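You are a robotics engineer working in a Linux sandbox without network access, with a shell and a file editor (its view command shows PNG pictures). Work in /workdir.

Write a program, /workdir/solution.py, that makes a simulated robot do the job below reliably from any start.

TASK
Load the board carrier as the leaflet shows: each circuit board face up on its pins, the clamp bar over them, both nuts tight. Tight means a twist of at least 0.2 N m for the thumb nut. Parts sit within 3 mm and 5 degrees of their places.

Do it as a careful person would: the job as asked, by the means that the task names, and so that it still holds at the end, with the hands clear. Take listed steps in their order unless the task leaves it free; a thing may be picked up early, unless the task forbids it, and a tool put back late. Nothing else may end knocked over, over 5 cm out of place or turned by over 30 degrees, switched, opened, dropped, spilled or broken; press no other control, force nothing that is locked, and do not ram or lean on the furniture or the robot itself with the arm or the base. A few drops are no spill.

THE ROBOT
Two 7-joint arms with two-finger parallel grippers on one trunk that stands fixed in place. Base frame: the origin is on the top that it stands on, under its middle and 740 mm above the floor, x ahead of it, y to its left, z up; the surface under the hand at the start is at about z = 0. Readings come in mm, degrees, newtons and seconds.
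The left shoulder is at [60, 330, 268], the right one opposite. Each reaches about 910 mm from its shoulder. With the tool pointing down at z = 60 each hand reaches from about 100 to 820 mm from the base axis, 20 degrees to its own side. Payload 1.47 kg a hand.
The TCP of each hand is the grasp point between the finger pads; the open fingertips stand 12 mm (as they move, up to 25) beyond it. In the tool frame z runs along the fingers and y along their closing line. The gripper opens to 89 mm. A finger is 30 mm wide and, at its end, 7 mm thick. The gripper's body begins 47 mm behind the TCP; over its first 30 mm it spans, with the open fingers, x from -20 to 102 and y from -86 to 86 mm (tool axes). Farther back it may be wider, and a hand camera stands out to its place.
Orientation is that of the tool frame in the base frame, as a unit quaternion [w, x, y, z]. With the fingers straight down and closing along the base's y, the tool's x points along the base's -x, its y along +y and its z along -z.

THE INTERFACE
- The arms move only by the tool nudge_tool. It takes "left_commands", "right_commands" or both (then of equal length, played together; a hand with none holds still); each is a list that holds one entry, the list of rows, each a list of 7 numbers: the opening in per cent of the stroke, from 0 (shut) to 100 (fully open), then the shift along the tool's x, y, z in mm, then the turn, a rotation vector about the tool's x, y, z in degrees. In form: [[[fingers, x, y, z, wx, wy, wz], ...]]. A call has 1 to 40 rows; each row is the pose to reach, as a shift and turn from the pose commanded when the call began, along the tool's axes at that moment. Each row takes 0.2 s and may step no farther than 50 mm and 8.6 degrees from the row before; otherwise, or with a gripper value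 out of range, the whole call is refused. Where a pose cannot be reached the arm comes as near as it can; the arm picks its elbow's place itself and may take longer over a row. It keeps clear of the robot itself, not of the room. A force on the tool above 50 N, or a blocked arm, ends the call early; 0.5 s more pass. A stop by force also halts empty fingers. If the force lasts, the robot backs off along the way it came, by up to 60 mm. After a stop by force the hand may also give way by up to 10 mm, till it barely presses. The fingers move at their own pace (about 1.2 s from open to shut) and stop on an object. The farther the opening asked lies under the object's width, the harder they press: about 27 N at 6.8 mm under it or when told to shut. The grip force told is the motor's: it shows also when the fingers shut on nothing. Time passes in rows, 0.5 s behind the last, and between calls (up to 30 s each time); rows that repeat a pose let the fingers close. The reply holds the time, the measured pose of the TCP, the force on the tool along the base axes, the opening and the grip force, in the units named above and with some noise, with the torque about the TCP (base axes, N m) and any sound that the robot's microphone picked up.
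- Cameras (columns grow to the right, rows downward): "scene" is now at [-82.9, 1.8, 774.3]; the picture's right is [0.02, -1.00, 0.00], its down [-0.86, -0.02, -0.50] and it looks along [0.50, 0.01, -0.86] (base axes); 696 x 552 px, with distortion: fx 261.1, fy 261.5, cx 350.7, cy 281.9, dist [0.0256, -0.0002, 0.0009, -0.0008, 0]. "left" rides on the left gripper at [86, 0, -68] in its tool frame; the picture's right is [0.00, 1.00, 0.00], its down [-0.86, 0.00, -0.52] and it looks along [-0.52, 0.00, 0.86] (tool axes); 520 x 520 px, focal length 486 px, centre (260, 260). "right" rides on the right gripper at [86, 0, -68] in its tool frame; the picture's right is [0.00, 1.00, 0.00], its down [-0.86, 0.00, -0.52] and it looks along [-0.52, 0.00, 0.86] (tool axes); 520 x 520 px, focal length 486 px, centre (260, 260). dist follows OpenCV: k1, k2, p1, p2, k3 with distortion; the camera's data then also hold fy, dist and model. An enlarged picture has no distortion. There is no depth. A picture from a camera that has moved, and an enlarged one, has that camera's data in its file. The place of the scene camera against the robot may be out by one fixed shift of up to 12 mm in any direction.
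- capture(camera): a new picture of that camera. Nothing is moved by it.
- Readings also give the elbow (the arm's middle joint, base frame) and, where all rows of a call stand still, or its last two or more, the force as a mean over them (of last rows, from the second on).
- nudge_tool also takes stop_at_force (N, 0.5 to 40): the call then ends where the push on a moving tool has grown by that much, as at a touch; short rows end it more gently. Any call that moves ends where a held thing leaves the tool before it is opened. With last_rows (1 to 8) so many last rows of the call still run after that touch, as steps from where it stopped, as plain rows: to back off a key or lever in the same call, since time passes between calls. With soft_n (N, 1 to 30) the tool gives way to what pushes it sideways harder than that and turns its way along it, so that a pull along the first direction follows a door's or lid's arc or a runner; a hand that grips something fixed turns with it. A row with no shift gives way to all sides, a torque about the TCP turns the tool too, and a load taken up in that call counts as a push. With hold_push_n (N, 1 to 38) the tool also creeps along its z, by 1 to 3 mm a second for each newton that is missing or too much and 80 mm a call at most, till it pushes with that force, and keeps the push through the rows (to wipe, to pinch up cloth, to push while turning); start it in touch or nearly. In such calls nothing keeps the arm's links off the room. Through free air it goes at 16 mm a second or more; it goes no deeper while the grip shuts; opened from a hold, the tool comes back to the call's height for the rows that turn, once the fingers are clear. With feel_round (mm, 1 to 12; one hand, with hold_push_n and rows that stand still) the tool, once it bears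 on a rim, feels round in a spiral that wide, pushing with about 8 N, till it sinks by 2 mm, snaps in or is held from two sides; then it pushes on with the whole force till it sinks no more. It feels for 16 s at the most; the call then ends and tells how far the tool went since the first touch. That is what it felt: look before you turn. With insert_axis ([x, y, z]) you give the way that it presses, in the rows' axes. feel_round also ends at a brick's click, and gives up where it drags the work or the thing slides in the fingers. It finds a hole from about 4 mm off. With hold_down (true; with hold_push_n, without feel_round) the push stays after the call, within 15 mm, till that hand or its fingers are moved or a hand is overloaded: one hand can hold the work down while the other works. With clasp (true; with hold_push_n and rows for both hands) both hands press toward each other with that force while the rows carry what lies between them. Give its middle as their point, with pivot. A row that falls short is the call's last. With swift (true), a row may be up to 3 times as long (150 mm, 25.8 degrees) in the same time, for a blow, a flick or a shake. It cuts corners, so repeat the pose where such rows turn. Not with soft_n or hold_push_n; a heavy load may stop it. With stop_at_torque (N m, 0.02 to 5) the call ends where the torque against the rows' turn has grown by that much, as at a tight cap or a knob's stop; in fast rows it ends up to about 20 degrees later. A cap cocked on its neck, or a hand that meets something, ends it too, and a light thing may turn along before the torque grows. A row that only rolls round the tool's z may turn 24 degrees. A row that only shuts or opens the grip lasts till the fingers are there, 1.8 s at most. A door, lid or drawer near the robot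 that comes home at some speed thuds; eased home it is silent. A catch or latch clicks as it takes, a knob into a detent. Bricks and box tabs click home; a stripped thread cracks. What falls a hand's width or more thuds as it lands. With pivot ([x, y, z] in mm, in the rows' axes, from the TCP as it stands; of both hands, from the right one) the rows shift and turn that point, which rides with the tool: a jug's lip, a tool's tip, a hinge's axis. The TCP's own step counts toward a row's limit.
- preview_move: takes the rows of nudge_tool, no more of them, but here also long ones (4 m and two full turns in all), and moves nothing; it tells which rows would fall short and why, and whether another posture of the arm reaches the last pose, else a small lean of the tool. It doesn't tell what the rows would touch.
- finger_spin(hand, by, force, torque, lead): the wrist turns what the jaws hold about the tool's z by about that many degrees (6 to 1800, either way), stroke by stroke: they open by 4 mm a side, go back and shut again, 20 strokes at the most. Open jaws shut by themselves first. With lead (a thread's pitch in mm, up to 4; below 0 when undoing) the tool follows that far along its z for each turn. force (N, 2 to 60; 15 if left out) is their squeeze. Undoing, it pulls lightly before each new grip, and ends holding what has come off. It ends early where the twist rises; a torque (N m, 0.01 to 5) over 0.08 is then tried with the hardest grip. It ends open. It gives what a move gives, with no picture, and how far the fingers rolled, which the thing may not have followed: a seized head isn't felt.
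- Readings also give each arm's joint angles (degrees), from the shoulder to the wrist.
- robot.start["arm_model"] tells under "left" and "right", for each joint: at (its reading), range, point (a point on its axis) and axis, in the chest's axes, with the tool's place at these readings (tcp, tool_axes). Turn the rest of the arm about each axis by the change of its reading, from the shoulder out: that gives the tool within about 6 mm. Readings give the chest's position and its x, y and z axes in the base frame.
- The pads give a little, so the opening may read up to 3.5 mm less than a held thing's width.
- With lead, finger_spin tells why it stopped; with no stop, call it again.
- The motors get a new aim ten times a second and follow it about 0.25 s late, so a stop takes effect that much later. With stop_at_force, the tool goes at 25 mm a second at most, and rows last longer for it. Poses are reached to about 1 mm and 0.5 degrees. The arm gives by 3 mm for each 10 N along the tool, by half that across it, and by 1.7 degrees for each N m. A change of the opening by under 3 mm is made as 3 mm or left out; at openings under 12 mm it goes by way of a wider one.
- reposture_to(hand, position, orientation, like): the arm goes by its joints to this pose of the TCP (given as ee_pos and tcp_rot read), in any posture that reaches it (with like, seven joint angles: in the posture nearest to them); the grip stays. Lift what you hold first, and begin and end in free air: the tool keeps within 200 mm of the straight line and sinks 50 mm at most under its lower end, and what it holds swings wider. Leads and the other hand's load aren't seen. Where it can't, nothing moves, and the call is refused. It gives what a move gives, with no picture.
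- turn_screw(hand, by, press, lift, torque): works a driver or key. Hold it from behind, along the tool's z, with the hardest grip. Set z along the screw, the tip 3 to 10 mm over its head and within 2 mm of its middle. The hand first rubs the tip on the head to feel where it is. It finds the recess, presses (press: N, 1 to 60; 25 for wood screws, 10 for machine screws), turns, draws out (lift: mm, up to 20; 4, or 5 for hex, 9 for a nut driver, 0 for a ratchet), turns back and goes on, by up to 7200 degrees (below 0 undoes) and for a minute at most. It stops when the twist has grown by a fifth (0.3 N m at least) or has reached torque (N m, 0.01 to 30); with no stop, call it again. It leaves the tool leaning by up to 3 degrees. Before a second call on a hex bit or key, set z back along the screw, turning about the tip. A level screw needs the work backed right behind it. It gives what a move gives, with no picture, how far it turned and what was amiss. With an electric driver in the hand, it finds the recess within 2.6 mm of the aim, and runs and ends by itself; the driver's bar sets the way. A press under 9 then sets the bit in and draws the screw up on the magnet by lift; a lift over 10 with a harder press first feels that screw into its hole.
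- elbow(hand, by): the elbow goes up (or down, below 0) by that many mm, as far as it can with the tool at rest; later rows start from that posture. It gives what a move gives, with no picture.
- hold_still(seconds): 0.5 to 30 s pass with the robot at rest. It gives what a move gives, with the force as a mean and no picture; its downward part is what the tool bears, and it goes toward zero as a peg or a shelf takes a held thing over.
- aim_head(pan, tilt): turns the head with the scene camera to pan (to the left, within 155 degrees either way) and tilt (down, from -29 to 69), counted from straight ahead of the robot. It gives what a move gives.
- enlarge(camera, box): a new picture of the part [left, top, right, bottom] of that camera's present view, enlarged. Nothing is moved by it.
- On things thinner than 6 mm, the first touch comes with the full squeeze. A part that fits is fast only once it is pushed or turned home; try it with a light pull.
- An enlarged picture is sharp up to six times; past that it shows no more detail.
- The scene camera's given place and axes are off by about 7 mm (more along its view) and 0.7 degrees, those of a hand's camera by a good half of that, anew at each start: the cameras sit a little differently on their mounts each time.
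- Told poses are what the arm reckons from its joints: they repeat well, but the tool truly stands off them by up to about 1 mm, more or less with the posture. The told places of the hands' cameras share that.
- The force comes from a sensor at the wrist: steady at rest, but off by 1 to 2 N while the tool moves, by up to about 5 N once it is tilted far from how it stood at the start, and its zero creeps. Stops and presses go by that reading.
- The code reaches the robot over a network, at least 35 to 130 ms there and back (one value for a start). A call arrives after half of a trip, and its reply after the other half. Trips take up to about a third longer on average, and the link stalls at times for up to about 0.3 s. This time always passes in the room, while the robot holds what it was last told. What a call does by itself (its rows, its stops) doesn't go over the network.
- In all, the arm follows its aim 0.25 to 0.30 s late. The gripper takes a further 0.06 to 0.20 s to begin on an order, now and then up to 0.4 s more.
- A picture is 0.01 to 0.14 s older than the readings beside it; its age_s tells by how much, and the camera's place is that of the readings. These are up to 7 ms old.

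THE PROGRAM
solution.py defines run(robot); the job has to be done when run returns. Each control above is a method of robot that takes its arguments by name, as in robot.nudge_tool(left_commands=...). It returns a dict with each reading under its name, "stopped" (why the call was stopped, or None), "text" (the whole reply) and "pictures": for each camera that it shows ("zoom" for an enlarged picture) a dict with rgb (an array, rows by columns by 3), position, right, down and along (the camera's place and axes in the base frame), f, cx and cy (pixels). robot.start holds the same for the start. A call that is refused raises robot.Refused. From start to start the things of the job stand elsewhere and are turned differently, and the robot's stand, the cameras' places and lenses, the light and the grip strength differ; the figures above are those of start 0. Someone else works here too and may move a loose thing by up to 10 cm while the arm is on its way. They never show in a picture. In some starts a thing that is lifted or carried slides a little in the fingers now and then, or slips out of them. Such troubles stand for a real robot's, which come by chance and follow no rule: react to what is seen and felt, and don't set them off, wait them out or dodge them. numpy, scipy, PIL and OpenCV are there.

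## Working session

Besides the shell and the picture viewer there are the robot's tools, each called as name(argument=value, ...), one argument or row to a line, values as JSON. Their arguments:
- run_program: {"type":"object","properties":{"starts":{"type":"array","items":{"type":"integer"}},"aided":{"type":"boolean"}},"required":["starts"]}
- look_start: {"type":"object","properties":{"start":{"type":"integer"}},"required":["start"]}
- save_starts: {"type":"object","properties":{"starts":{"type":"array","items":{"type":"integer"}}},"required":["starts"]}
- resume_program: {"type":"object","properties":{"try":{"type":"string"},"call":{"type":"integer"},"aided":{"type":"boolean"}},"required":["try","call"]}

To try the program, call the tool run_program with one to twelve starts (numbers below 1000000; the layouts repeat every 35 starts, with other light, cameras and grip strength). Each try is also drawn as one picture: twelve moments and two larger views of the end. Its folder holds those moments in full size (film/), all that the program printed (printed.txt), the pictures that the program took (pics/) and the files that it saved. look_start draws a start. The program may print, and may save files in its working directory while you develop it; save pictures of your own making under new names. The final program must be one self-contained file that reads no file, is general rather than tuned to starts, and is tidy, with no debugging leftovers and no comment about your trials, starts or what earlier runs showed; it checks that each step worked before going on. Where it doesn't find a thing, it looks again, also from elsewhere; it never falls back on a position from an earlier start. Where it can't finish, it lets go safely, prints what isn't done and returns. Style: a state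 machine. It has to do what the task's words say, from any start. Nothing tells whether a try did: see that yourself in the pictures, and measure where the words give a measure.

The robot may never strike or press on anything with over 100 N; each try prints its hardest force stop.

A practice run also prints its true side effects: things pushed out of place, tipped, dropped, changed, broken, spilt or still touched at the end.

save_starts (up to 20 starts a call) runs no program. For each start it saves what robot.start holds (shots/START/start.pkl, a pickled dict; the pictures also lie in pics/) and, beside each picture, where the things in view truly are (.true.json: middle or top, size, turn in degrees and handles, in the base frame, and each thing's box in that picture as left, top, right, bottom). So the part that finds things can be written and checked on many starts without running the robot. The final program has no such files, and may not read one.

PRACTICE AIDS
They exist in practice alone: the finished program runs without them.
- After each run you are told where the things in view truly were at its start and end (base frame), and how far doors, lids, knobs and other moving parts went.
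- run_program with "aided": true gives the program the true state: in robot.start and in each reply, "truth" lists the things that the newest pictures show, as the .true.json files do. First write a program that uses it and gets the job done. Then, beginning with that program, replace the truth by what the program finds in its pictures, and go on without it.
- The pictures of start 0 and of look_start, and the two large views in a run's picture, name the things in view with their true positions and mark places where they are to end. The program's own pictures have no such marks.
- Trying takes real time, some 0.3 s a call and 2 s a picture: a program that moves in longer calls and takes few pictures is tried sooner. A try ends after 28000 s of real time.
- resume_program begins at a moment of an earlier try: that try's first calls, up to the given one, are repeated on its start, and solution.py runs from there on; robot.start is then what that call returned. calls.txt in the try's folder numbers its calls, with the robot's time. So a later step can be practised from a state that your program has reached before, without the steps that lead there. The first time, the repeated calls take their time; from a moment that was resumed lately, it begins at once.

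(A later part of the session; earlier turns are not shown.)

run_program(
  starts=[2,4,9,10,16,18,25,26,32],
)

```text
start 2: the program ran to its end; ended at 8 s after 7 calls; force stops 0; side effects: none; picture: runs/009_start2/film.png
truly, at the start (base frame, mm): board carrier middle [292.0, -9.0, 20.0], turned -92.0 degrees; narrow circuit board middle [332.0, 302.0, 16.0], turned -90.0 degrees; large circuit board middle [186.0, -331.0, 16.0], turned -59.0 degrees; small circuit board middle [236.0, 302.0, 16.0], turned -90.0 degrees; square circuit board middle [332.0, 218.0, 16.0], turned -90.0 degrees; square circuit board middle [269.0, -282.0, 16.0], turned 121.0 degrees; narrow circuit board middle [229.0, -403.0, 16.0], turned 121.0 degrees; large circuit board middle [236.0, 218.0, 16.0], turned 90.0 degrees; small circuit board middle [312.0, -354.0, 16.0], turned 121.0 degrees; clamp bar middle [472.0, -97.0, 6.0], turned 89.0 degrees; thumb nut middle [348.0, 413.0, 9.0], turned 153.0 degrees; thumb nut middle [441.0, -294.0, 9.0], turned 113.0 degrees; leaflet middle [615.0, -39.0, 133.0], turned -91.0 degrees; board rest middle [284.0, 260.0, 8.0], turned -90.0 degrees; board rest middle [249.0, -343.0, 8.0], turned -59.0 degrees
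truly, at the end (base frame, mm): board carrier middle [292.0, -9.0, 20.0], turned -92.0 degrees; narrow circuit board middle [332.0, 302.0, 16.0], turned -90.0 degrees; large circuit board middle [186.0, -331.0, 16.0], turned -59.0 degrees; small circuit board middle [236.0, 302.0, 16.0], turned -90.0 degrees; square circuit board middle [332.0, 218.0, 16.0], turned -90.0 degrees; square circuit board middle [269.0, -282.0, 16.0], turned 121.0 degrees; narrow circuit board middle [229.0, -403.0, 16.0], turned 121.0 degrees; large circuit board middle [236.0, 218.0, 16.0], turned 90.0 degrees; small circuit board middle [312.0, -354.0, 16.0], turned 121.0 degrees; clamp bar middle [472.0, -97.0, 6.0], turned 89.0 degrees; thumb nut middle [348.0, 413.0, 9.0], turned 153.0 degrees; thumb nut middle [441.0, -294.0, 9.0], turned 113.0 degrees
left [71.3, -0.6, -60.8, 75.4, -0.4, 104.7, 0.3] None
right [70.3, 0.0, -60.3, 75.1, 0.1, 105.0, 0.0] None

start 4: the program ran to its end; ended at 8 s after 7 calls; force stops 0; side effects: none; picture: runs/009_start4/film.png
truly, at the start (base frame, mm): board carrier middle [291.0, 187.0, 20.0], turned -87.0 degrees; narrow circuit board middle [433.0, 544.0, 16.0], turned -91.0 degrees; large circuit board middle [203.0, -67.0, 16.0], turned -124.0 degrees; small circuit board middle [337.0, 546.0, 16.0], turned -91.0 degrees; square circuit board middle [431.0, 460.0, 16.0], turned -91.0 degrees; square circuit board middle [282.0, -122.0, 16.0], turned 56.0 degrees; narrow circuit board middle [155.0, -137.0, 16.0], turned 56.0 degrees; large circuit board middle [335.0, 462.0, 16.0], turned 89.0 degrees; small circuit board middle [234.0, -191.0, 16.0], turned 56.0 degrees; clamp bar middle [463.0, 208.0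, 6.0], turned -90.0 degrees; thumb nut middle [619.0, 403.0, 9.0], turned 15.0 degrees; thumb nut middle [504.0, -28.0, 9.0], turned 18.0 degrees; leaflet middle [662.0, 52.0, 133.0], turned -89.0 degrees; board rest middle [384.0, 503.0, 8.0], turned -91.0 degrees; board rest middle [219.0, -129.0, 8.0], turned -124.0 degrees
truly, at the end (base frame, mm): board carrier middle [291.0, 187.0, 20.0], turned -87.0 degrees; narrow circuit board middle [433.0, 544.0, 16.0], turned -91.0 degrees; large circuit board middle [203.0, -67.0, 16.0], turned -124.0 degrees; small circuit board middle [337.0, 546.0, 16.0], turned -91.0 degrees; square circuit board middle [431.0, 460.0, 16.0], turned -91.0 degrees; square circuit board middle [282.0, -122.0, 16.0], turned 56.0 degrees; narrow circuit board middle [155.0, -137.0, 16.0], turned 56.0 degrees; large circuit board middle [335.0, 462.0, 16.0], turned 89.0 degrees; small circuit board middle [234.0, -191.0, 16.0], turned 56.0 degrees; clamp bar middle [463.0, 208.0, 6.0], turned -90.0 degrees; thumb nut middle [619.0, 403.0, 9.0], turned 15.0 degrees; thumb nut middle [504.0, -28.0, 9.0], turned 18.0 degrees
left [70.6, -0.2, -60.5, 75.2, 0.0, 104.9, 0.1] None
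right [59.5, -0.3, -49.5, 75.2, -0.1, 104.9, 0.1] None

start 9: the program ran to its end; ended at 9 s after 7 calls; force stops 0; side effects: none; picture: runs/009_start9/film.png
truly, at the start (base frame, mm): board carrier middle [244.0, -58.0, 20.0], turned 170.0 degrees; narrow circuit board middle [347.0, 340.0, 16.0], turned -63.0 degrees; large circuit board middle [368.0, -267.0, 16.0], turned -90.0 degrees; small circuit board middle [262.0, 297.0, 16.0], turned -63.0 degrees; square circuit board middle [385.0, 265.0, 16.0], turned -63.0 degrees; square circuit board middle [464.0, -266.0, 16.0], turned 90.0 degrees; narrow circuit board middle [369.0, -351.0, 16.0], turned 90.0 degrees; large circuit board middle [299.0, 222.0, 16.0], turned 117.0 degrees; small circuit board middle [465.0, -350.0, 16.0], turned 90.0 degrees; clamp bar middle [514.0, 25.0, 6.0], turned -94.0 degrees; thumb nut middle [252.0, 123.0, 9.0], turned 137.0 degrees; thumb nut middle [267.0, -335.0, 9.0], turned -133.0 degrees; board rest middle [417.0, -309.0, 8.0], turned -90.0 degrees; leaflet middle [669.0, -42.0, 133.0], turned -90.0 degrees; board rest middle [323.0, 281.0, 8.0], turned -63.0 degrees
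truly, at the end (base frame, mm): board carrier middle [244.0, -58.0, 20.0], turned 170.0 degrees; narrow circuit board middle [347.0, 340.0, 16.0], turned -63.0 degrees; large circuit board middle [368.0, -267.0, 16.0], turned -90.0 degrees; small circuit board middle [262.0, 297.0, 16.0], turned -63.0 degrees; square circuit board middle [385.0, 265.0, 16.0], turned -63.0 degrees; square circuit board middle [464.0, -266.0, 16.0], turned 90.0 degrees; narrow circuit board middle [369.0, -351.0, 16.0], turned 90.0 degrees; large circuit board middle [299.0, 222.0, 16.0], turned 117.0 degrees; small circuit board middle [465.0, -350.0, 16.0], turned 90.0 degrees; clamp bar middle [514.0, 25.0, 6.0], turned -94.0 degrees; thumb nut middle [252.0, 123.0, 9.0], turned 137.0 degrees; thumb nut middle [267.0, -335.0, 9.0], turned -133.0 degrees
left [64.4, -0.1, -54.4, 75.0, 0.0, 105.0, 0.1] None
right [72.3, 0.1, -62.4, 74.9, 0.1, 105.1, -0.2] None

start 10: the program ran to its end; ended at 9 s after 7 calls; force stops 0; side effects: none; picture: runs/009_start10/film.png
truly, at the start (base frame, mm): board carrier middle [272.0, 141.0, 20.0], turned -3.0 degrees; narrow circuit board middle [362.0, 507.0, 16.0], turned -89.0 degrees; large circuit board middle [195.0, -75.0, 16.0], turned -108.0 degrees; square circuit board middle [364.0, 423.0, 16.0], turned -89.0 degrees; square circuit board middle [287.0, -104.0, 16.0], turned 72.0 degrees; narrow circuit board middle [170.0, -155.0, 16.0], turned 72.0 degrees; small circuit board middle [261.0, -184.0, 16.0], turned 72.0 degrees; clamp bar middle [490.0, 176.0, 6.0], turned -91.0 degrees; thumb nut middle [312.0, 327.0, 9.0], turned -113.0 degrees; thumb nut middle [460.0, -52.0, 9.0], turned 143.0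 degrees; board rest middle [315.0, 463.0, 8.0], turned -89.0 degrees; leaflet middle [634.0, 203.0, 133.0], turned -87.0 degrees; board rest middle [228.0, -130.0, 8.0], turned -108.0 degrees
truly, at the end (base frame, mm): board carrier middle [272.0, 141.0, 20.0], turned -3.0 degrees; narrow circuit board middle [362.0, 507.0, 16.0], turned -89.0 degrees; large circuit board middle [195.0, -75.0, 16.0], turned -108.0 degrees; small circuit board middle [266.0, 504.0, 16.0], turned -89.0 degrees; square circuit board middle [364.0, 423.0, 16.0], turned -89.0 degrees; square circuit board middle [287.0, -104.0, 16.0], turned 72.0 degrees; narrow circuit board middle [170.0, -155.0, 16.0], turned 72.0 degrees; large circuit board middle [268.0, 420.0, 16.0], turned 91.0 degrees; small circuit board middle [261.0, -184.0, 16.0], turned 72.0 degrees; clamp bar middle [490.0, 176.0, 6.0], turned -91.0 degrees; thumb nut middle [312.0, 327.0, 9.0], turned -113.0 degrees; thumb nut middle [460.0, -52.0, 9.0], turned 143.0 degrees; leaflet middle [634.0, 203.0, 133.0], turned -87.0 degrees
left [69.3, 0.0, -59.1, 75.0, -0.2, 105.1, 0.0] None
right [62.0, 0.2, -52.3, 74.9, 0.2, 105.1, -0.2] None

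start 16: the program ran to its end; ended at 9 s after 7 calls; force stops 0; side effects: none; picture: runs/009_start16/film.png
truly, at the start (base frame, mm): board carrier middle [245.0, -29.0, 20.0], turned 86.0 degrees; narrow circuit board middle [284.0, 342.0, 16.0], turned -72.0 degrees; large circuit board middle [321.0, -257.0, 16.0], turned -93.0 degrees; small circuit board middle [193.0, 313.0, 16.0], turned -72.0 degrees; square circuit board middle [310.0, 262.0, 16.0], turned -72.0 degrees; square circuit board middle [417.0, -262.0, 16.0], turned 87.0 degrees; narrow circuit board middle [317.0, -341.0, 16.0], turned 87.0 degrees; large circuit board middle [218.0, 233.0, 16.0], turned 108.0 degrees; small circuit board middle [413.0, -346.0, 16.0], turned 87.0 degrees; clamp bar middle [467.0, 19.0, 6.0], turned -90.0 degrees; thumb nut middle [624.0, 269.0, 9.0], turned -138.0 degrees; thumb nut middle [544.0, -264.0, 9.0], turned 18.0 degrees; leaflet middle [615.0, 19.0, 133.0], turned -88.0 degrees; board rest middle [367.0, -301.0, 8.0], turned -93.0 degrees; board rest middle [251.0, 287.0, 8.0], turned -72.0 degrees
truly, at the end (base frame, mm): board carrier middle [245.0, -29.0, 20.0], turned 86.0 degrees; narrow circuit board middle [284.0, 342.0, 16.0], turned -72.0 degrees; large circuit board middle [321.0, -257.0, 16.0], turned -93.0 degrees; small circuit board middle [193.0, 313.0, 16.0], turned -72.0 degrees; square circuit board middle [310.0, 262.0, 16.0], turned -72.0 degrees; square circuit board middle [417.0, -262.0, 16.0], turned 87.0 degrees; narrow circuit board middle [317.0, -341.0, 16.0], turned 87.0 degrees; large circuit board middle [218.0, 233.0, 16.0], turned 108.0 degrees; small circuit board middle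 [413.0, -346.0, 16.0], turned 87.0 degrees; clamp bar middle [467.0, 19.0, 6.0], turned -90.0 degrees; thumb nut middle [624.0, 269.0, 9.0], turned -138.0 degrees; thumb nut middle [544.0, -264.0, 9.0], turned 18.0 degrees
left [65.2, 0.1, -55.4, 74.9, 0.2, 105.2, -0.3] None
right [71.2, -0.2, -61.2, 75.1, -0.1, 104.9, 0.3] None

start 18: the program ran to its end; ended at 9 s after 7 calls; force stops 0; side effects: none; picture: runs/009_start18/film.png
truly, at the start (base frame, mm): board carrier middle [367.0, 111.0, 20.0], turned 80.0 degrees; narrow circuit board middle [331.0, 445.0, 16.0], turned -116.0 degrees; large circuit board middle [312.0, -129.0, 16.0], turned -94.0 degrees; square circuit board middle [295.0, 370.0, 16.0], turned -116.0 degrees; square circuit board middle [408.0, -135.0, 16.0], turned 86.0 degrees; narrow circuit board middle [307.0, -213.0, 16.0], turned 86.0 degrees; small circuit board middle [403.0, -219.0, 16.0], turned 86.0 degrees; clamp bar middle [185.0, 127.0, 6.0], turned -100.0 degrees; thumb nut middle [518.0, 43.0, 9.0], turned -92.0 degrees; thumb nut middle [508.0, -179.0, 9.0], turned -144.0 degrees; board rest middle [357.0, -174.0, 8.0], turned -94.0 degrees; board rest middle [270.0, 429.0, 8.0], turned -116.0 degrees; leaflet middle [663.0, 134.0, 133.0], turned -89.0 degrees
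truly, at the end (base frame, mm): board carrier middle [367.0, 111.0, 20.0], turned 80.0 degrees; narrow circuit board middle [331.0, 445.0, 16.0], turned -116.0 degrees; large circuit board middle [312.0, -129.0, 16.0], turned -94.0 degrees; small circuit board middle [245.0, 487.0, 16.0], turned -116.0 degrees; square circuit board middle [295.0, 370.0, 16.0], turned -116.0 degrees; square circuit board middle [408.0, -135.0, 16.0], turned 86.0 degrees; narrow circuit board middle [307.0, -213.0, 16.0], turned 86.0 degrees; large circuit board middle [208.0, 412.0, 16.0], turned 64.0 degrees; small circuit board middle [403.0, -219.0, 16.0], turned 86.0 degrees; clamp bar middle [185.0, 127.0, 6.0], turned -100.0 degrees; thumb nut middle [518.0, 43.0, 9.0], turned -92.0 degrees; thumb nut middle [508.0, -179.0, 9.0], turned -144.0 degrees; leaflet middle [663.0, 134.0, 133.0], turned -89.0 degrees
left [47.5, 0.0, -37.2, 75.0, -0.3, 105.0, 0.1] None
right [51.7, -0.4, -41.7, 75.5, 0.0, 104.6, 0.1] None

start 25: the program ran to its end; ended at 9 s after 7 calls; force stops 0; side effects: none; picture: runs/009_start25/film.png
truly, at the start (base frame, mm): board carrier middle [307.0, -75.0, 20.0], turned -76.0 degrees; narrow circuit board middle [374.0, 259.0, 16.0], turned -94.0 degrees; large circuit board middle [205.0, -352.0, 16.0], turned -74.0 degrees; small circuit board middle [278.0, 265.0, 16.0], turned -94.0 degrees; square circuit board middle [369.0, 175.0, 16.0], turned -94.0 degrees; square circuit board middle [297.0, -326.0, 16.0], turned 106.0 degrees; large circuit board middle [273.0, 181.0, 16.0], turned 86.0 degrees; small circuit board middle [320.0, -407.0, 16.0], turned 106.0 degrees; clamp bar middle [501.0, -81.0, 6.0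], turned -94.0 degrees; thumb nut middle [553.0, 276.0, 9.0], turned 141.0 degrees; thumb nut middle [500.0, -394.0, 9.0], turned 113.0 degrees; leaflet middle [656.0, -175.0, 133.0], turned -88.0 degrees; board rest middle [262.0, -380.0, 8.0], turned -74.0 degrees; board rest middle [324.0, 220.0, 8.0], turned -94.0 degrees
truly, at the end (base frame, mm): board carrier middle [307.0, -75.0, 20.0], turned -76.0 degrees; narrow circuit board middle [374.0, 259.0, 16.0], turned -94.0 degrees; large circuit board middle [205.0, -352.0, 16.0], turned -74.0 degrees; small circuit board middle [278.0, 265.0, 16.0], turned -94.0 degrees; square circuit board middle [369.0, 175.0, 16.0], turned -94.0 degrees; square circuit board middle [297.0, -326.0, 16.0], turned 106.0 degrees; narrow circuit board middle [227.0, -433.0, 16.0], turned 106.0 degrees; large circuit board middle [273.0, 181.0, 16.0], turned 86.0 degrees; small circuit board middle [320.0, -407.0, 16.0], turned 106.0 degrees; clamp bar middle [501.0, -81.0, 6.0], turned -94.0 degrees; thumb nut middle [553.0, 276.0, 9.0], turned 141.0 degrees; thumb nut middle [500.0, -394.0, 9.0], turned 113.0 degrees; leaflet middle [656.0, -175.0, 133.0], turned -88.0 degrees
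left [70.7, -0.5, -60.2, 75.3, -0.5, 104.8, 0.4] None
right [73.8, -0.2, -63.5, 75.1, -0.3, 104.9, 0.1] None

start 26: the program ran to its end; ended at 9 s after 7 calls; force stops 0; side effects: none; picture: runs/009_start26/film.png
truly, at the start (base frame, mm): board carrier middle [254.0, -35.0, 20.0], turned -168.0 degrees; narrow circuit board middle [344.0, 242.0, 16.0], turned -101.0 degrees; large circuit board middle [269.0, -229.0, 16.0], turned -97.0 degrees; small circuit board middle [250.0, 260.0, 16.0], turned -101.0 degrees; square circuit board middle [328.0, 159.0, 16.0], turned -101.0 degrees; square circuit board middle [364.0, -240.0, 16.0], turned 83.0 degrees; narrow circuit board middle [259.0, -312.0, 16.0], turned 83.0 degrees; large circuit board middle [234.0, 178.0, 16.0], turned 79.0 degrees; small circuit board middle [355.0, -324.0, 16.0], turned 83.0 degrees; clamp bar middle [490.0, 39.0, 6.0], turned 101.0 degrees; thumb nut middle [475.0, 258.0, 9.0], turned -164.0 degrees; board rest middle [312.0, -276.0, 8.0], turned -97.0 degrees; board rest middle [289.0, 210.0, 8.0], turned -101.0 degrees; leaflet middle [663.0, 54.0, 133.0], turned -91.0 degrees
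truly, at the end (base frame, mm): board carrier middle [254.0, -35.0, 20.0], turned -168.0 degrees; narrow circuit board middle [344.0, 242.0, 16.0], turned -101.0 degrees; large circuit board middle [269.0, -229.0, 16.0], turned -97.0 degrees; small circuit board middle [250.0, 260.0, 16.0], turned -101.0 degrees; square circuit board middle [328.0, 159.0, 16.0], turned -101.0 degrees; square circuit board middle [364.0, -240.0, 16.0], turned 83.0 degrees; narrow circuit board middle [259.0, -312.0, 16.0], turned 83.0 degrees; large circuit board middle [234.0, 178.0, 16.0], turned 79.0 degrees; small circuit board middle [355.0, -324.0, 16.0], turned 83.0 degrees; clamp bar middle [490.0, 39.0, 6.0], turned 101.0 degrees; thumb nut middle [475.0, 258.0, 9.0], turned -164.0 degrees; thumb nut middle [211.0, -468.0, 9.0], turned 42.0 degrees
left [69.2, -0.3, -58.8, 75.2, -0.3, 104.8, 0.4] None
right [76.5, -0.3, -66.2, 75.2, -0.1, 104.9, 0.2] None

start 32: the program ran to its end; ended at 8 s after 7 calls; force stops 0; side effects: none; picture: runs/009_start32/film.png
truly, at the start (base frame, mm): board carrier middle [216.0, 25.0, 20.0], turned -110.0 degrees; narrow circuit board middle [367.0, 357.0, 16.0], turned -87.0 degrees; large circuit board middle [321.0, -248.0, 16.0], turned -114.0 degrees; small circuit board middle [271.0, 351.0, 16.0], turned -87.0 degrees; square circuit board middle [372.0, 273.0, 16.0], turned -87.0 degrees; square circuit board middle [408.0, -287.0, 16.0], turned 66.0 degrees; narrow circuit board middle [287.0, -325.0, 16.0], turned 66.0 degrees; large circuit board middle [276.0, 268.0, 16.0], turned 93.0 degrees; small circuit board middle [374.0, -363.0, 16.0], turned 66.0 degrees; clamp bar middle [501.0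, -41.0, 6.0], turned 89.0 degrees; thumb nut middle [157.0, 350.0, 9.0], turned 0.0 degrees; thumb nut middle [393.0, -62.0, 9.0], turned 14.0 degrees; board rest middle [322.0, 312.0, 8.0], turned -87.0 degrees; board rest middle [347.0, -306.0, 8.0], turned -114.0 degrees; leaflet middle [645.0, -29.0, 133.0], turned -89.0 degrees
truly, at the end (base frame, mm): board carrier middle [216.0, 25.0, 20.0], turned -110.0 degrees; narrow circuit board middle [367.0, 357.0, 16.0], turned -87.0 degrees; large circuit board middle [321.0, -248.0, 16.0], turned -114.0 degrees; small circuit board middle [271.0, 351.0, 16.0], turned -87.0 degrees; square circuit board middle [372.0, 273.0, 16.0], turned -87.0 degrees; square circuit board middle [408.0, -287.0, 16.0], turned 66.0 degrees; narrow circuit board middle [287.0, -325.0, 16.0], turned 66.0 degrees; large circuit board middle [276.0, 268.0, 16.0], turned 93.0 degrees; small circuit board middle [374.0, -363.0, 16.0], turned 66.0 degrees; clamp bar middle [501.0, -41.0, 6.0], turned 89.0 degrees; thumb nut middle [157.0, 350.0, 9.0], turned 0.0 degrees; thumb nut middle [393.0, -62.0, 9.0], turned 14.0 degrees
left [73.7, 0.1, -63.8, 74.9, 0.1, 105.1, 0.2] None
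right [73.9, -0.5, -63.3, 75.3, -0.5, 104.7, 0.4] None
```

```bash
cd /workdir; ls -la . dev runs
```

```text
.:
total 7652
drwxr-xr-x  7 agent agent    4096 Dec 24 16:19 .
drwxr-xr-x 22 root  root     4096 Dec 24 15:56 ..
drwxr-xr-x  2 agent agent    4096 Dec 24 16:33 dev
-rw-r--r--  1 agent agent 2068644 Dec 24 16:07 m0.png
-rw-r--r--  1 agent agent 2092128 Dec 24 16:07 m1.png
-rw-r--r--  1 agent agent 1928148 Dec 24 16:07 m2.png
drwxr-xr-x  2 agent agent    4096 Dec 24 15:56 pics
drwxr-xr-x 17 agent agent    4096 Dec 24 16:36 runs
drwxr-xr-x 37 agent agent    4096 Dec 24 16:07 shots
-rw-r--r--  1 agent agent    5192 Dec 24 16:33 solution.py
drwxr-xr-x  3 agent agent    4096 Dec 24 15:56 start0
-rw-r--r--  1 agent agent     487 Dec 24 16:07 tab.py
-rw-r--r--  1 agent agent  871983 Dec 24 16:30 v.png
-rw-r--r--  1 agent agent  820605 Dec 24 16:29 v2.png

dev:
total 72
drwxr-xr-x 2 agent agent  4096 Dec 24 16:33 .
drwxr-xr-x 7 agent agent  4096 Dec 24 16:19 ..
-rw-r--r-- 1 agent agent  1011 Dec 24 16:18 ba.pkl
-rw-r--r-- 1 agent agent  3358 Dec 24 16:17 ba.py
-rw-r--r-- 1 agent agent  2060 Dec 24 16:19 ba2.py
-rw-r--r-- 1 agent agent  2294 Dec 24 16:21 k0.py
-rw-r--r-- 1 agent agent   889 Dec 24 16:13 kin.py
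-rw-r--r-- 1 agent agent  2036 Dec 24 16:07 lib0.py
-rw-r--r-- 1 agent agent   828 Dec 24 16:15 ortho.py
-rw-r--r-- 1 agent agent  7528 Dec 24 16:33 p1.py
-rw-r--r-- 1 agent agent 13306 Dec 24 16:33 p2.py
-rw-r--r-- 1 agent agent  5228 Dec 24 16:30 t.py
-rw-r--r-- 1 agent agent  1851 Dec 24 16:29 t2.py

runs:
total 68
drwxr-xr-x 17 agent agent 4096 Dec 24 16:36 .
drwxr-xr-x  7 agent agent 4096 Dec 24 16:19 ..
drwxr-xr-x  3 agent agent 4096 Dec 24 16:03 002_start1
drwxr-xr-x  4 agent agent 4096 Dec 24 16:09 004_start0
drwxr-xr-x  4 agent agent 4096 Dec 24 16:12 005_start0
drwxr-xr-x  4 agent agent 4096 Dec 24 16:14 006_start0
drwxr-xr-x  4 agent agent 4096 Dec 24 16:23 007_start0
drwxr-xr-x  4 agent agent 4096 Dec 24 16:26 008_start0
drwxr-xr-x  4 agent agent 4096 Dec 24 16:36 009_start10
drwxr-xr-x  4 agent agent 4096 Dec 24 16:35 009_start16
drwxr-xr-x  4 agent agent 4096 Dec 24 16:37 009_start18
drwxr-xr-x  4 agent agent 4096 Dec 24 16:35 009_start2
drwxr-xr-x  4 agent agent 4096 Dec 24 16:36 009_start25
drwxr-xr-x  4 agent agent 4096 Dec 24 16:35 009_start26
drwxr-xr-x  4 agent agent 4096 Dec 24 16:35 009_start32
drwxr-xr-x  4 agent agent 4096 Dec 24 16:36 009_start4
drwxr-xr-x  4 agent agent 4096 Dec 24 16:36 009_start9
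```

```bash
cd /workdir; cat dev/p1.py
```

```text
"""Load the board carrier: eight circuit boards on their pins, the clamp bar, two thumb nuts.

Things are found by matching edge models to the pictures. The scene camera gives the overview;
the hand cameras, calibrated on the carrier, guide each grasp and each fit. Arm postures are
planned against a sphere model of the robot, the leaflet and the cabinet beside the bench.
Lengths are in mm, angles in degrees, and poses are 4 x 4 matrices.
"""
from dataclasses import dataclass

import cv2
import numpy as np
from scipy.ndimage import map_coordinates, maximum_filter
from scipy.spatial.transform import Rotation


# ---------------------------------------------------------------- poses

def turn(vector):
    """The rotation matrix of a rotation vector."""
    return cv2.Rodrigues(np.radians(np.asarray(vector, float)))[0]


def pose_at(x=0.0, y=0.0, z=0.0, yaw=0.0):
    pose = np.eye(4)
    pose[:3, :3], pose[:3, 3] = turn([0, 0, yaw]), (x, y, z)
    return pose


def turned(vector):
    pose = np.eye(4)
    pose[:3, :3] = turn(vector)
    return pose


def inverse(pose):
    return np.linalg.inv(pose)


def carry(pose, points):
    return np.asarray(points, float) @ pose[:3, :3].T + pose[:3, 3]


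def as_step(pose):
    """Shift and rotation vector of a pose."""
    return np.r_[pose[:3, 3], Rotation.from_matrix(pose[:3, :3]).as_rotvec(degrees=True)]


def stepped(pose, step):
    """The pose shifted, and turned about its own origin, along the base axes."""
    moved = pose.copy()
    moved[:3, 3] += step[:3]
    moved[:3, :3] = turn(step[3:]) @ pose[:3, :3]
    return moved


def raised(pose, by):
    return pose_at(z=by) @ pose


def yaw_of(pose):
    return float(np.degrees(np.arctan2(pose[1, 0], pose[0, 0])))


def tilt_of(pose):
    return float(np.degrees(np.arccos(np.clip(abs(pose[2, 2]), 0, 1))))


def level(pose, z):
    return pose_at(pose[0, 3], pose[1, 3], z, yaw_of(pose))


def apart(a, b):
    """The distance between two poses, seen from above."""
    return float(np.linalg.norm(a[:2, 3] - b[:2, 3]))


def wrap(angle):
    return (angle + 180.0) % 360.0 - 180.0


FINGERS_DOWN = turned([0, 180, 0])


# ---------------------------------------------------------------- the things of the job

PLATE_TOP, PAD_TOP, PIN_TOP, STUD_TOP, STUD_OFFSET = 10.0, 20.0, 29.0, 41.0, 146.0
REST_TOP, BOARD_THICK, BAR_THICK, NUT_TALL = 15.0, 1.6, 12.0, 18.0
BENCH_WIDE, BENCH_NEAR, BENCH_FAR = 1150.0, 60.0, 740.0
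LEAFLET_WIDE, LEAFLET_LONG, LEAFLET_RISE = 420.0, 305.0, 60.0
BOARD_SIZES = {'narrow': (34, 72), 'large': (50, 72), 'small': (34, 50), 'square': (50, 50)}

# The leaflet's steps 2 and 3: kind of board, middle of its pad on the carrier, side of its rest.
PADS = [('large', -39, 43, 'right'), ('narrow', -109, 43, 'left'),
        ('small', 31, 32, 'left'), ('square', 101, 32, 'left'),
        ('large', 39, -43, 'left'), ('square', -101, -32, 'right'),
        ('narrow', -31, -43, 'right'), ('small', 109, -32, 'right')]

# An edge sample is a row: place, outward direction, +1 if the outside is brighter, height of the
# side wall under it, colour channel, widest search that can't mistake it, least contrast.
GREEN, REDNESS, RED = range(3)
PLACE, OUTWARD, SIGN, WALL, CHANNEL, LIMIT, CONTRAST = slice(0, 3), slice(3, 5), 5, 6, 7, 8, 9


def edges(points, outward, z, sign, channel, wall=0.0, limit=99.0, contrast=8.0):
    rows = np.zeros((len(points), 10))
    rows[:, :2], rows[:, 2], rows[:, OUTWARD] = points, z, outward
    rows[:, SIGN:] = sign, wall, channel, limit, contrast
    return rows


def rectangle(middle, size, spacing, **look):
    rows = []
    for outward in np.array([(1, 0), (-1, 0), (0, 1), (0, -1)]):
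        along = np.abs(outward[::-1])
        length = float(along @ size)
        steps = np.linspace(-1, 1, max(3, int(length / spacing))) * (length / 2 - 2.5)
        points = np.add(middle, outward * size / 2) + steps[:, None] * along
        rows.append(edges(points, outward, **look))
    return np.vstack(rows)


def circle(middle, radius, count, **look):
    angles = np.arange(count) * 2 * np.pi / count
    outward = np.c_[np.cos(angles), np.sin(angles)]
    return edges(middle + radius * outward, outward, **look)


def placed(rows, pose):
    rows = rows.copy()
    rows[:, PLACE] = carry(pose, rows[:, PLACE])
    rows[:, OUTWARD] = rows[:, OUTWARD] @ pose[:2, :2].T
    return rows


def board_edges(wide, long):
    """Outline, the rings round the two holes and the row of contacts."""
    gold = dict(z=0, sign=1, channel=REDNESS)
    count = int((wide - 8) / 3.2)
    pitch = (wide - 8) / count
    middles = (np.arange(count) - (count - 1) / 2) * pitch
    row = np.c_[middles, np.full(count, -long / 2)]
    return np.vstack([
        rectangle((0, 0), (wide, long), 3.5, z=0, sign=-1, channel=REDNESS, wall=BOARD_THICK),
        circle((9 - wide / 2, long / 2 - 9), 4.6, 16, **gold),
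        circle((wide / 2 - 9, 19 - long / 2), 3.7, 14, **gold),
        edges(row + (0, 10), (0, 1), **gold),
        edges(row + (0, 1.7), (0, -1), limit=1.3, **gold),
        edges(row + (0.36 * pitch, 6), (1, 0), limit=0.9, **gold),
        edges(row + (-0.36 * pitch, 6), (-1, 0), limit=0.9, **gold)])


@dataclass
class Shape:
    """A thing's edge model. Its frame lies in the middle of its top."""
    edges: np.ndarray
    size: tuple = (0, 0, 0)
    period: float = 360.0       # it looks the same after this turn; 0 if round
    grain: float = 1.5          # mm a pixel at which it is searched for

    def corners(self, margin=0.0):
        x, y, z = self.size
        return np.array([(i * (x / 2 + margin), j * (y / 2 + margin), -k * z)
                         for i in (-1, 1) for j in (-1, 1) for k in (0, 1)])


SHAPES = {kind: Shape(board_edges(*size), (*size, BOARD_THICK))
          for kind, size in BOARD_SIZES.items()}
SHAPES['bar'] = Shape(np.vstack(
    [rectangle((0, 0), (320, 28), 4, z=0, sign=-1, channel=GREEN)]
    + [circle((x, 0), 3.5, 16, z=0, sign=1, channel=GREEN) for x in (-STUD_OFFSET, STUD_OFFSET)]),
    (320, 28, BAR_THICK), period=180, grain=2.5)
SHAPES['nut'] = Shape(np.vstack([
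    circle((0, 0), 13.1, 40, z=0, sign=1, channel=RED, wall=12),
    circle((0, 0), 3.25, 20, z=0, sign=1, channel=RED, limit=1.3, contrast=3)]),
    (27, 27, NUT_TALL), period=0, grain=2.0)
LEAFLET = Shape(rectangle((0, LEAFLET_LONG / 2), (LEAFLET_WIDE, LEAFLET_LONG), 8,
                          z=0, sign=-1, channel=GREEN), (LEAFLET_WIDE, LEAFLET_LONG, 0))
BAR_SEAT = pose_at(z=PAD_TOP + BOARD_THICK + BAR_THICK - PLATE_TOP)


def pad_seat(index):
    """Where a board belongs, in the carrier's frame (the middle of the plate's top)."""
    _, x, y, _ = PADS[index]
    return pose_at(x, y, PAD_TOP + BOARD_THICK - PLATE_TOP, 0 if y > 0 else 180)


def nut_seat(side):
    return pose_at(side * STUD_OFFSET, 0, NUT_TALL) @ BAR_SEAT


def carrier_shape(loaded=(), barred=False):
    """The carrier as it looks with boards on these pads."""
    rows = [rectangle((0, 0), (319, 183), 16, z=0, sign=-1, channel=GREEN)]
    for index, (kind, x, y, _) in enumerate(PADS):
        wide, long = BOARD_SIZES[kind]
        if index in loaded:
            rows.append(placed(SHAPES[kind].edges, pad_seat(index)))
        else:
            rows.append(rectangle((x, y), (wide - 8.3, long - 2.3), 3.5, z=PAD_TOP - PLATE_TOP,
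                                  sign=1, channel=GREEN, wall=PAD_TOP - PLATE_TOP))
    rows = np.vstack(rows)
    return Shape(rows[np.abs(rows[:, 1]) > 22] if barred else rows, (320, 184, PLATE_TOP), grain=3.0)
```

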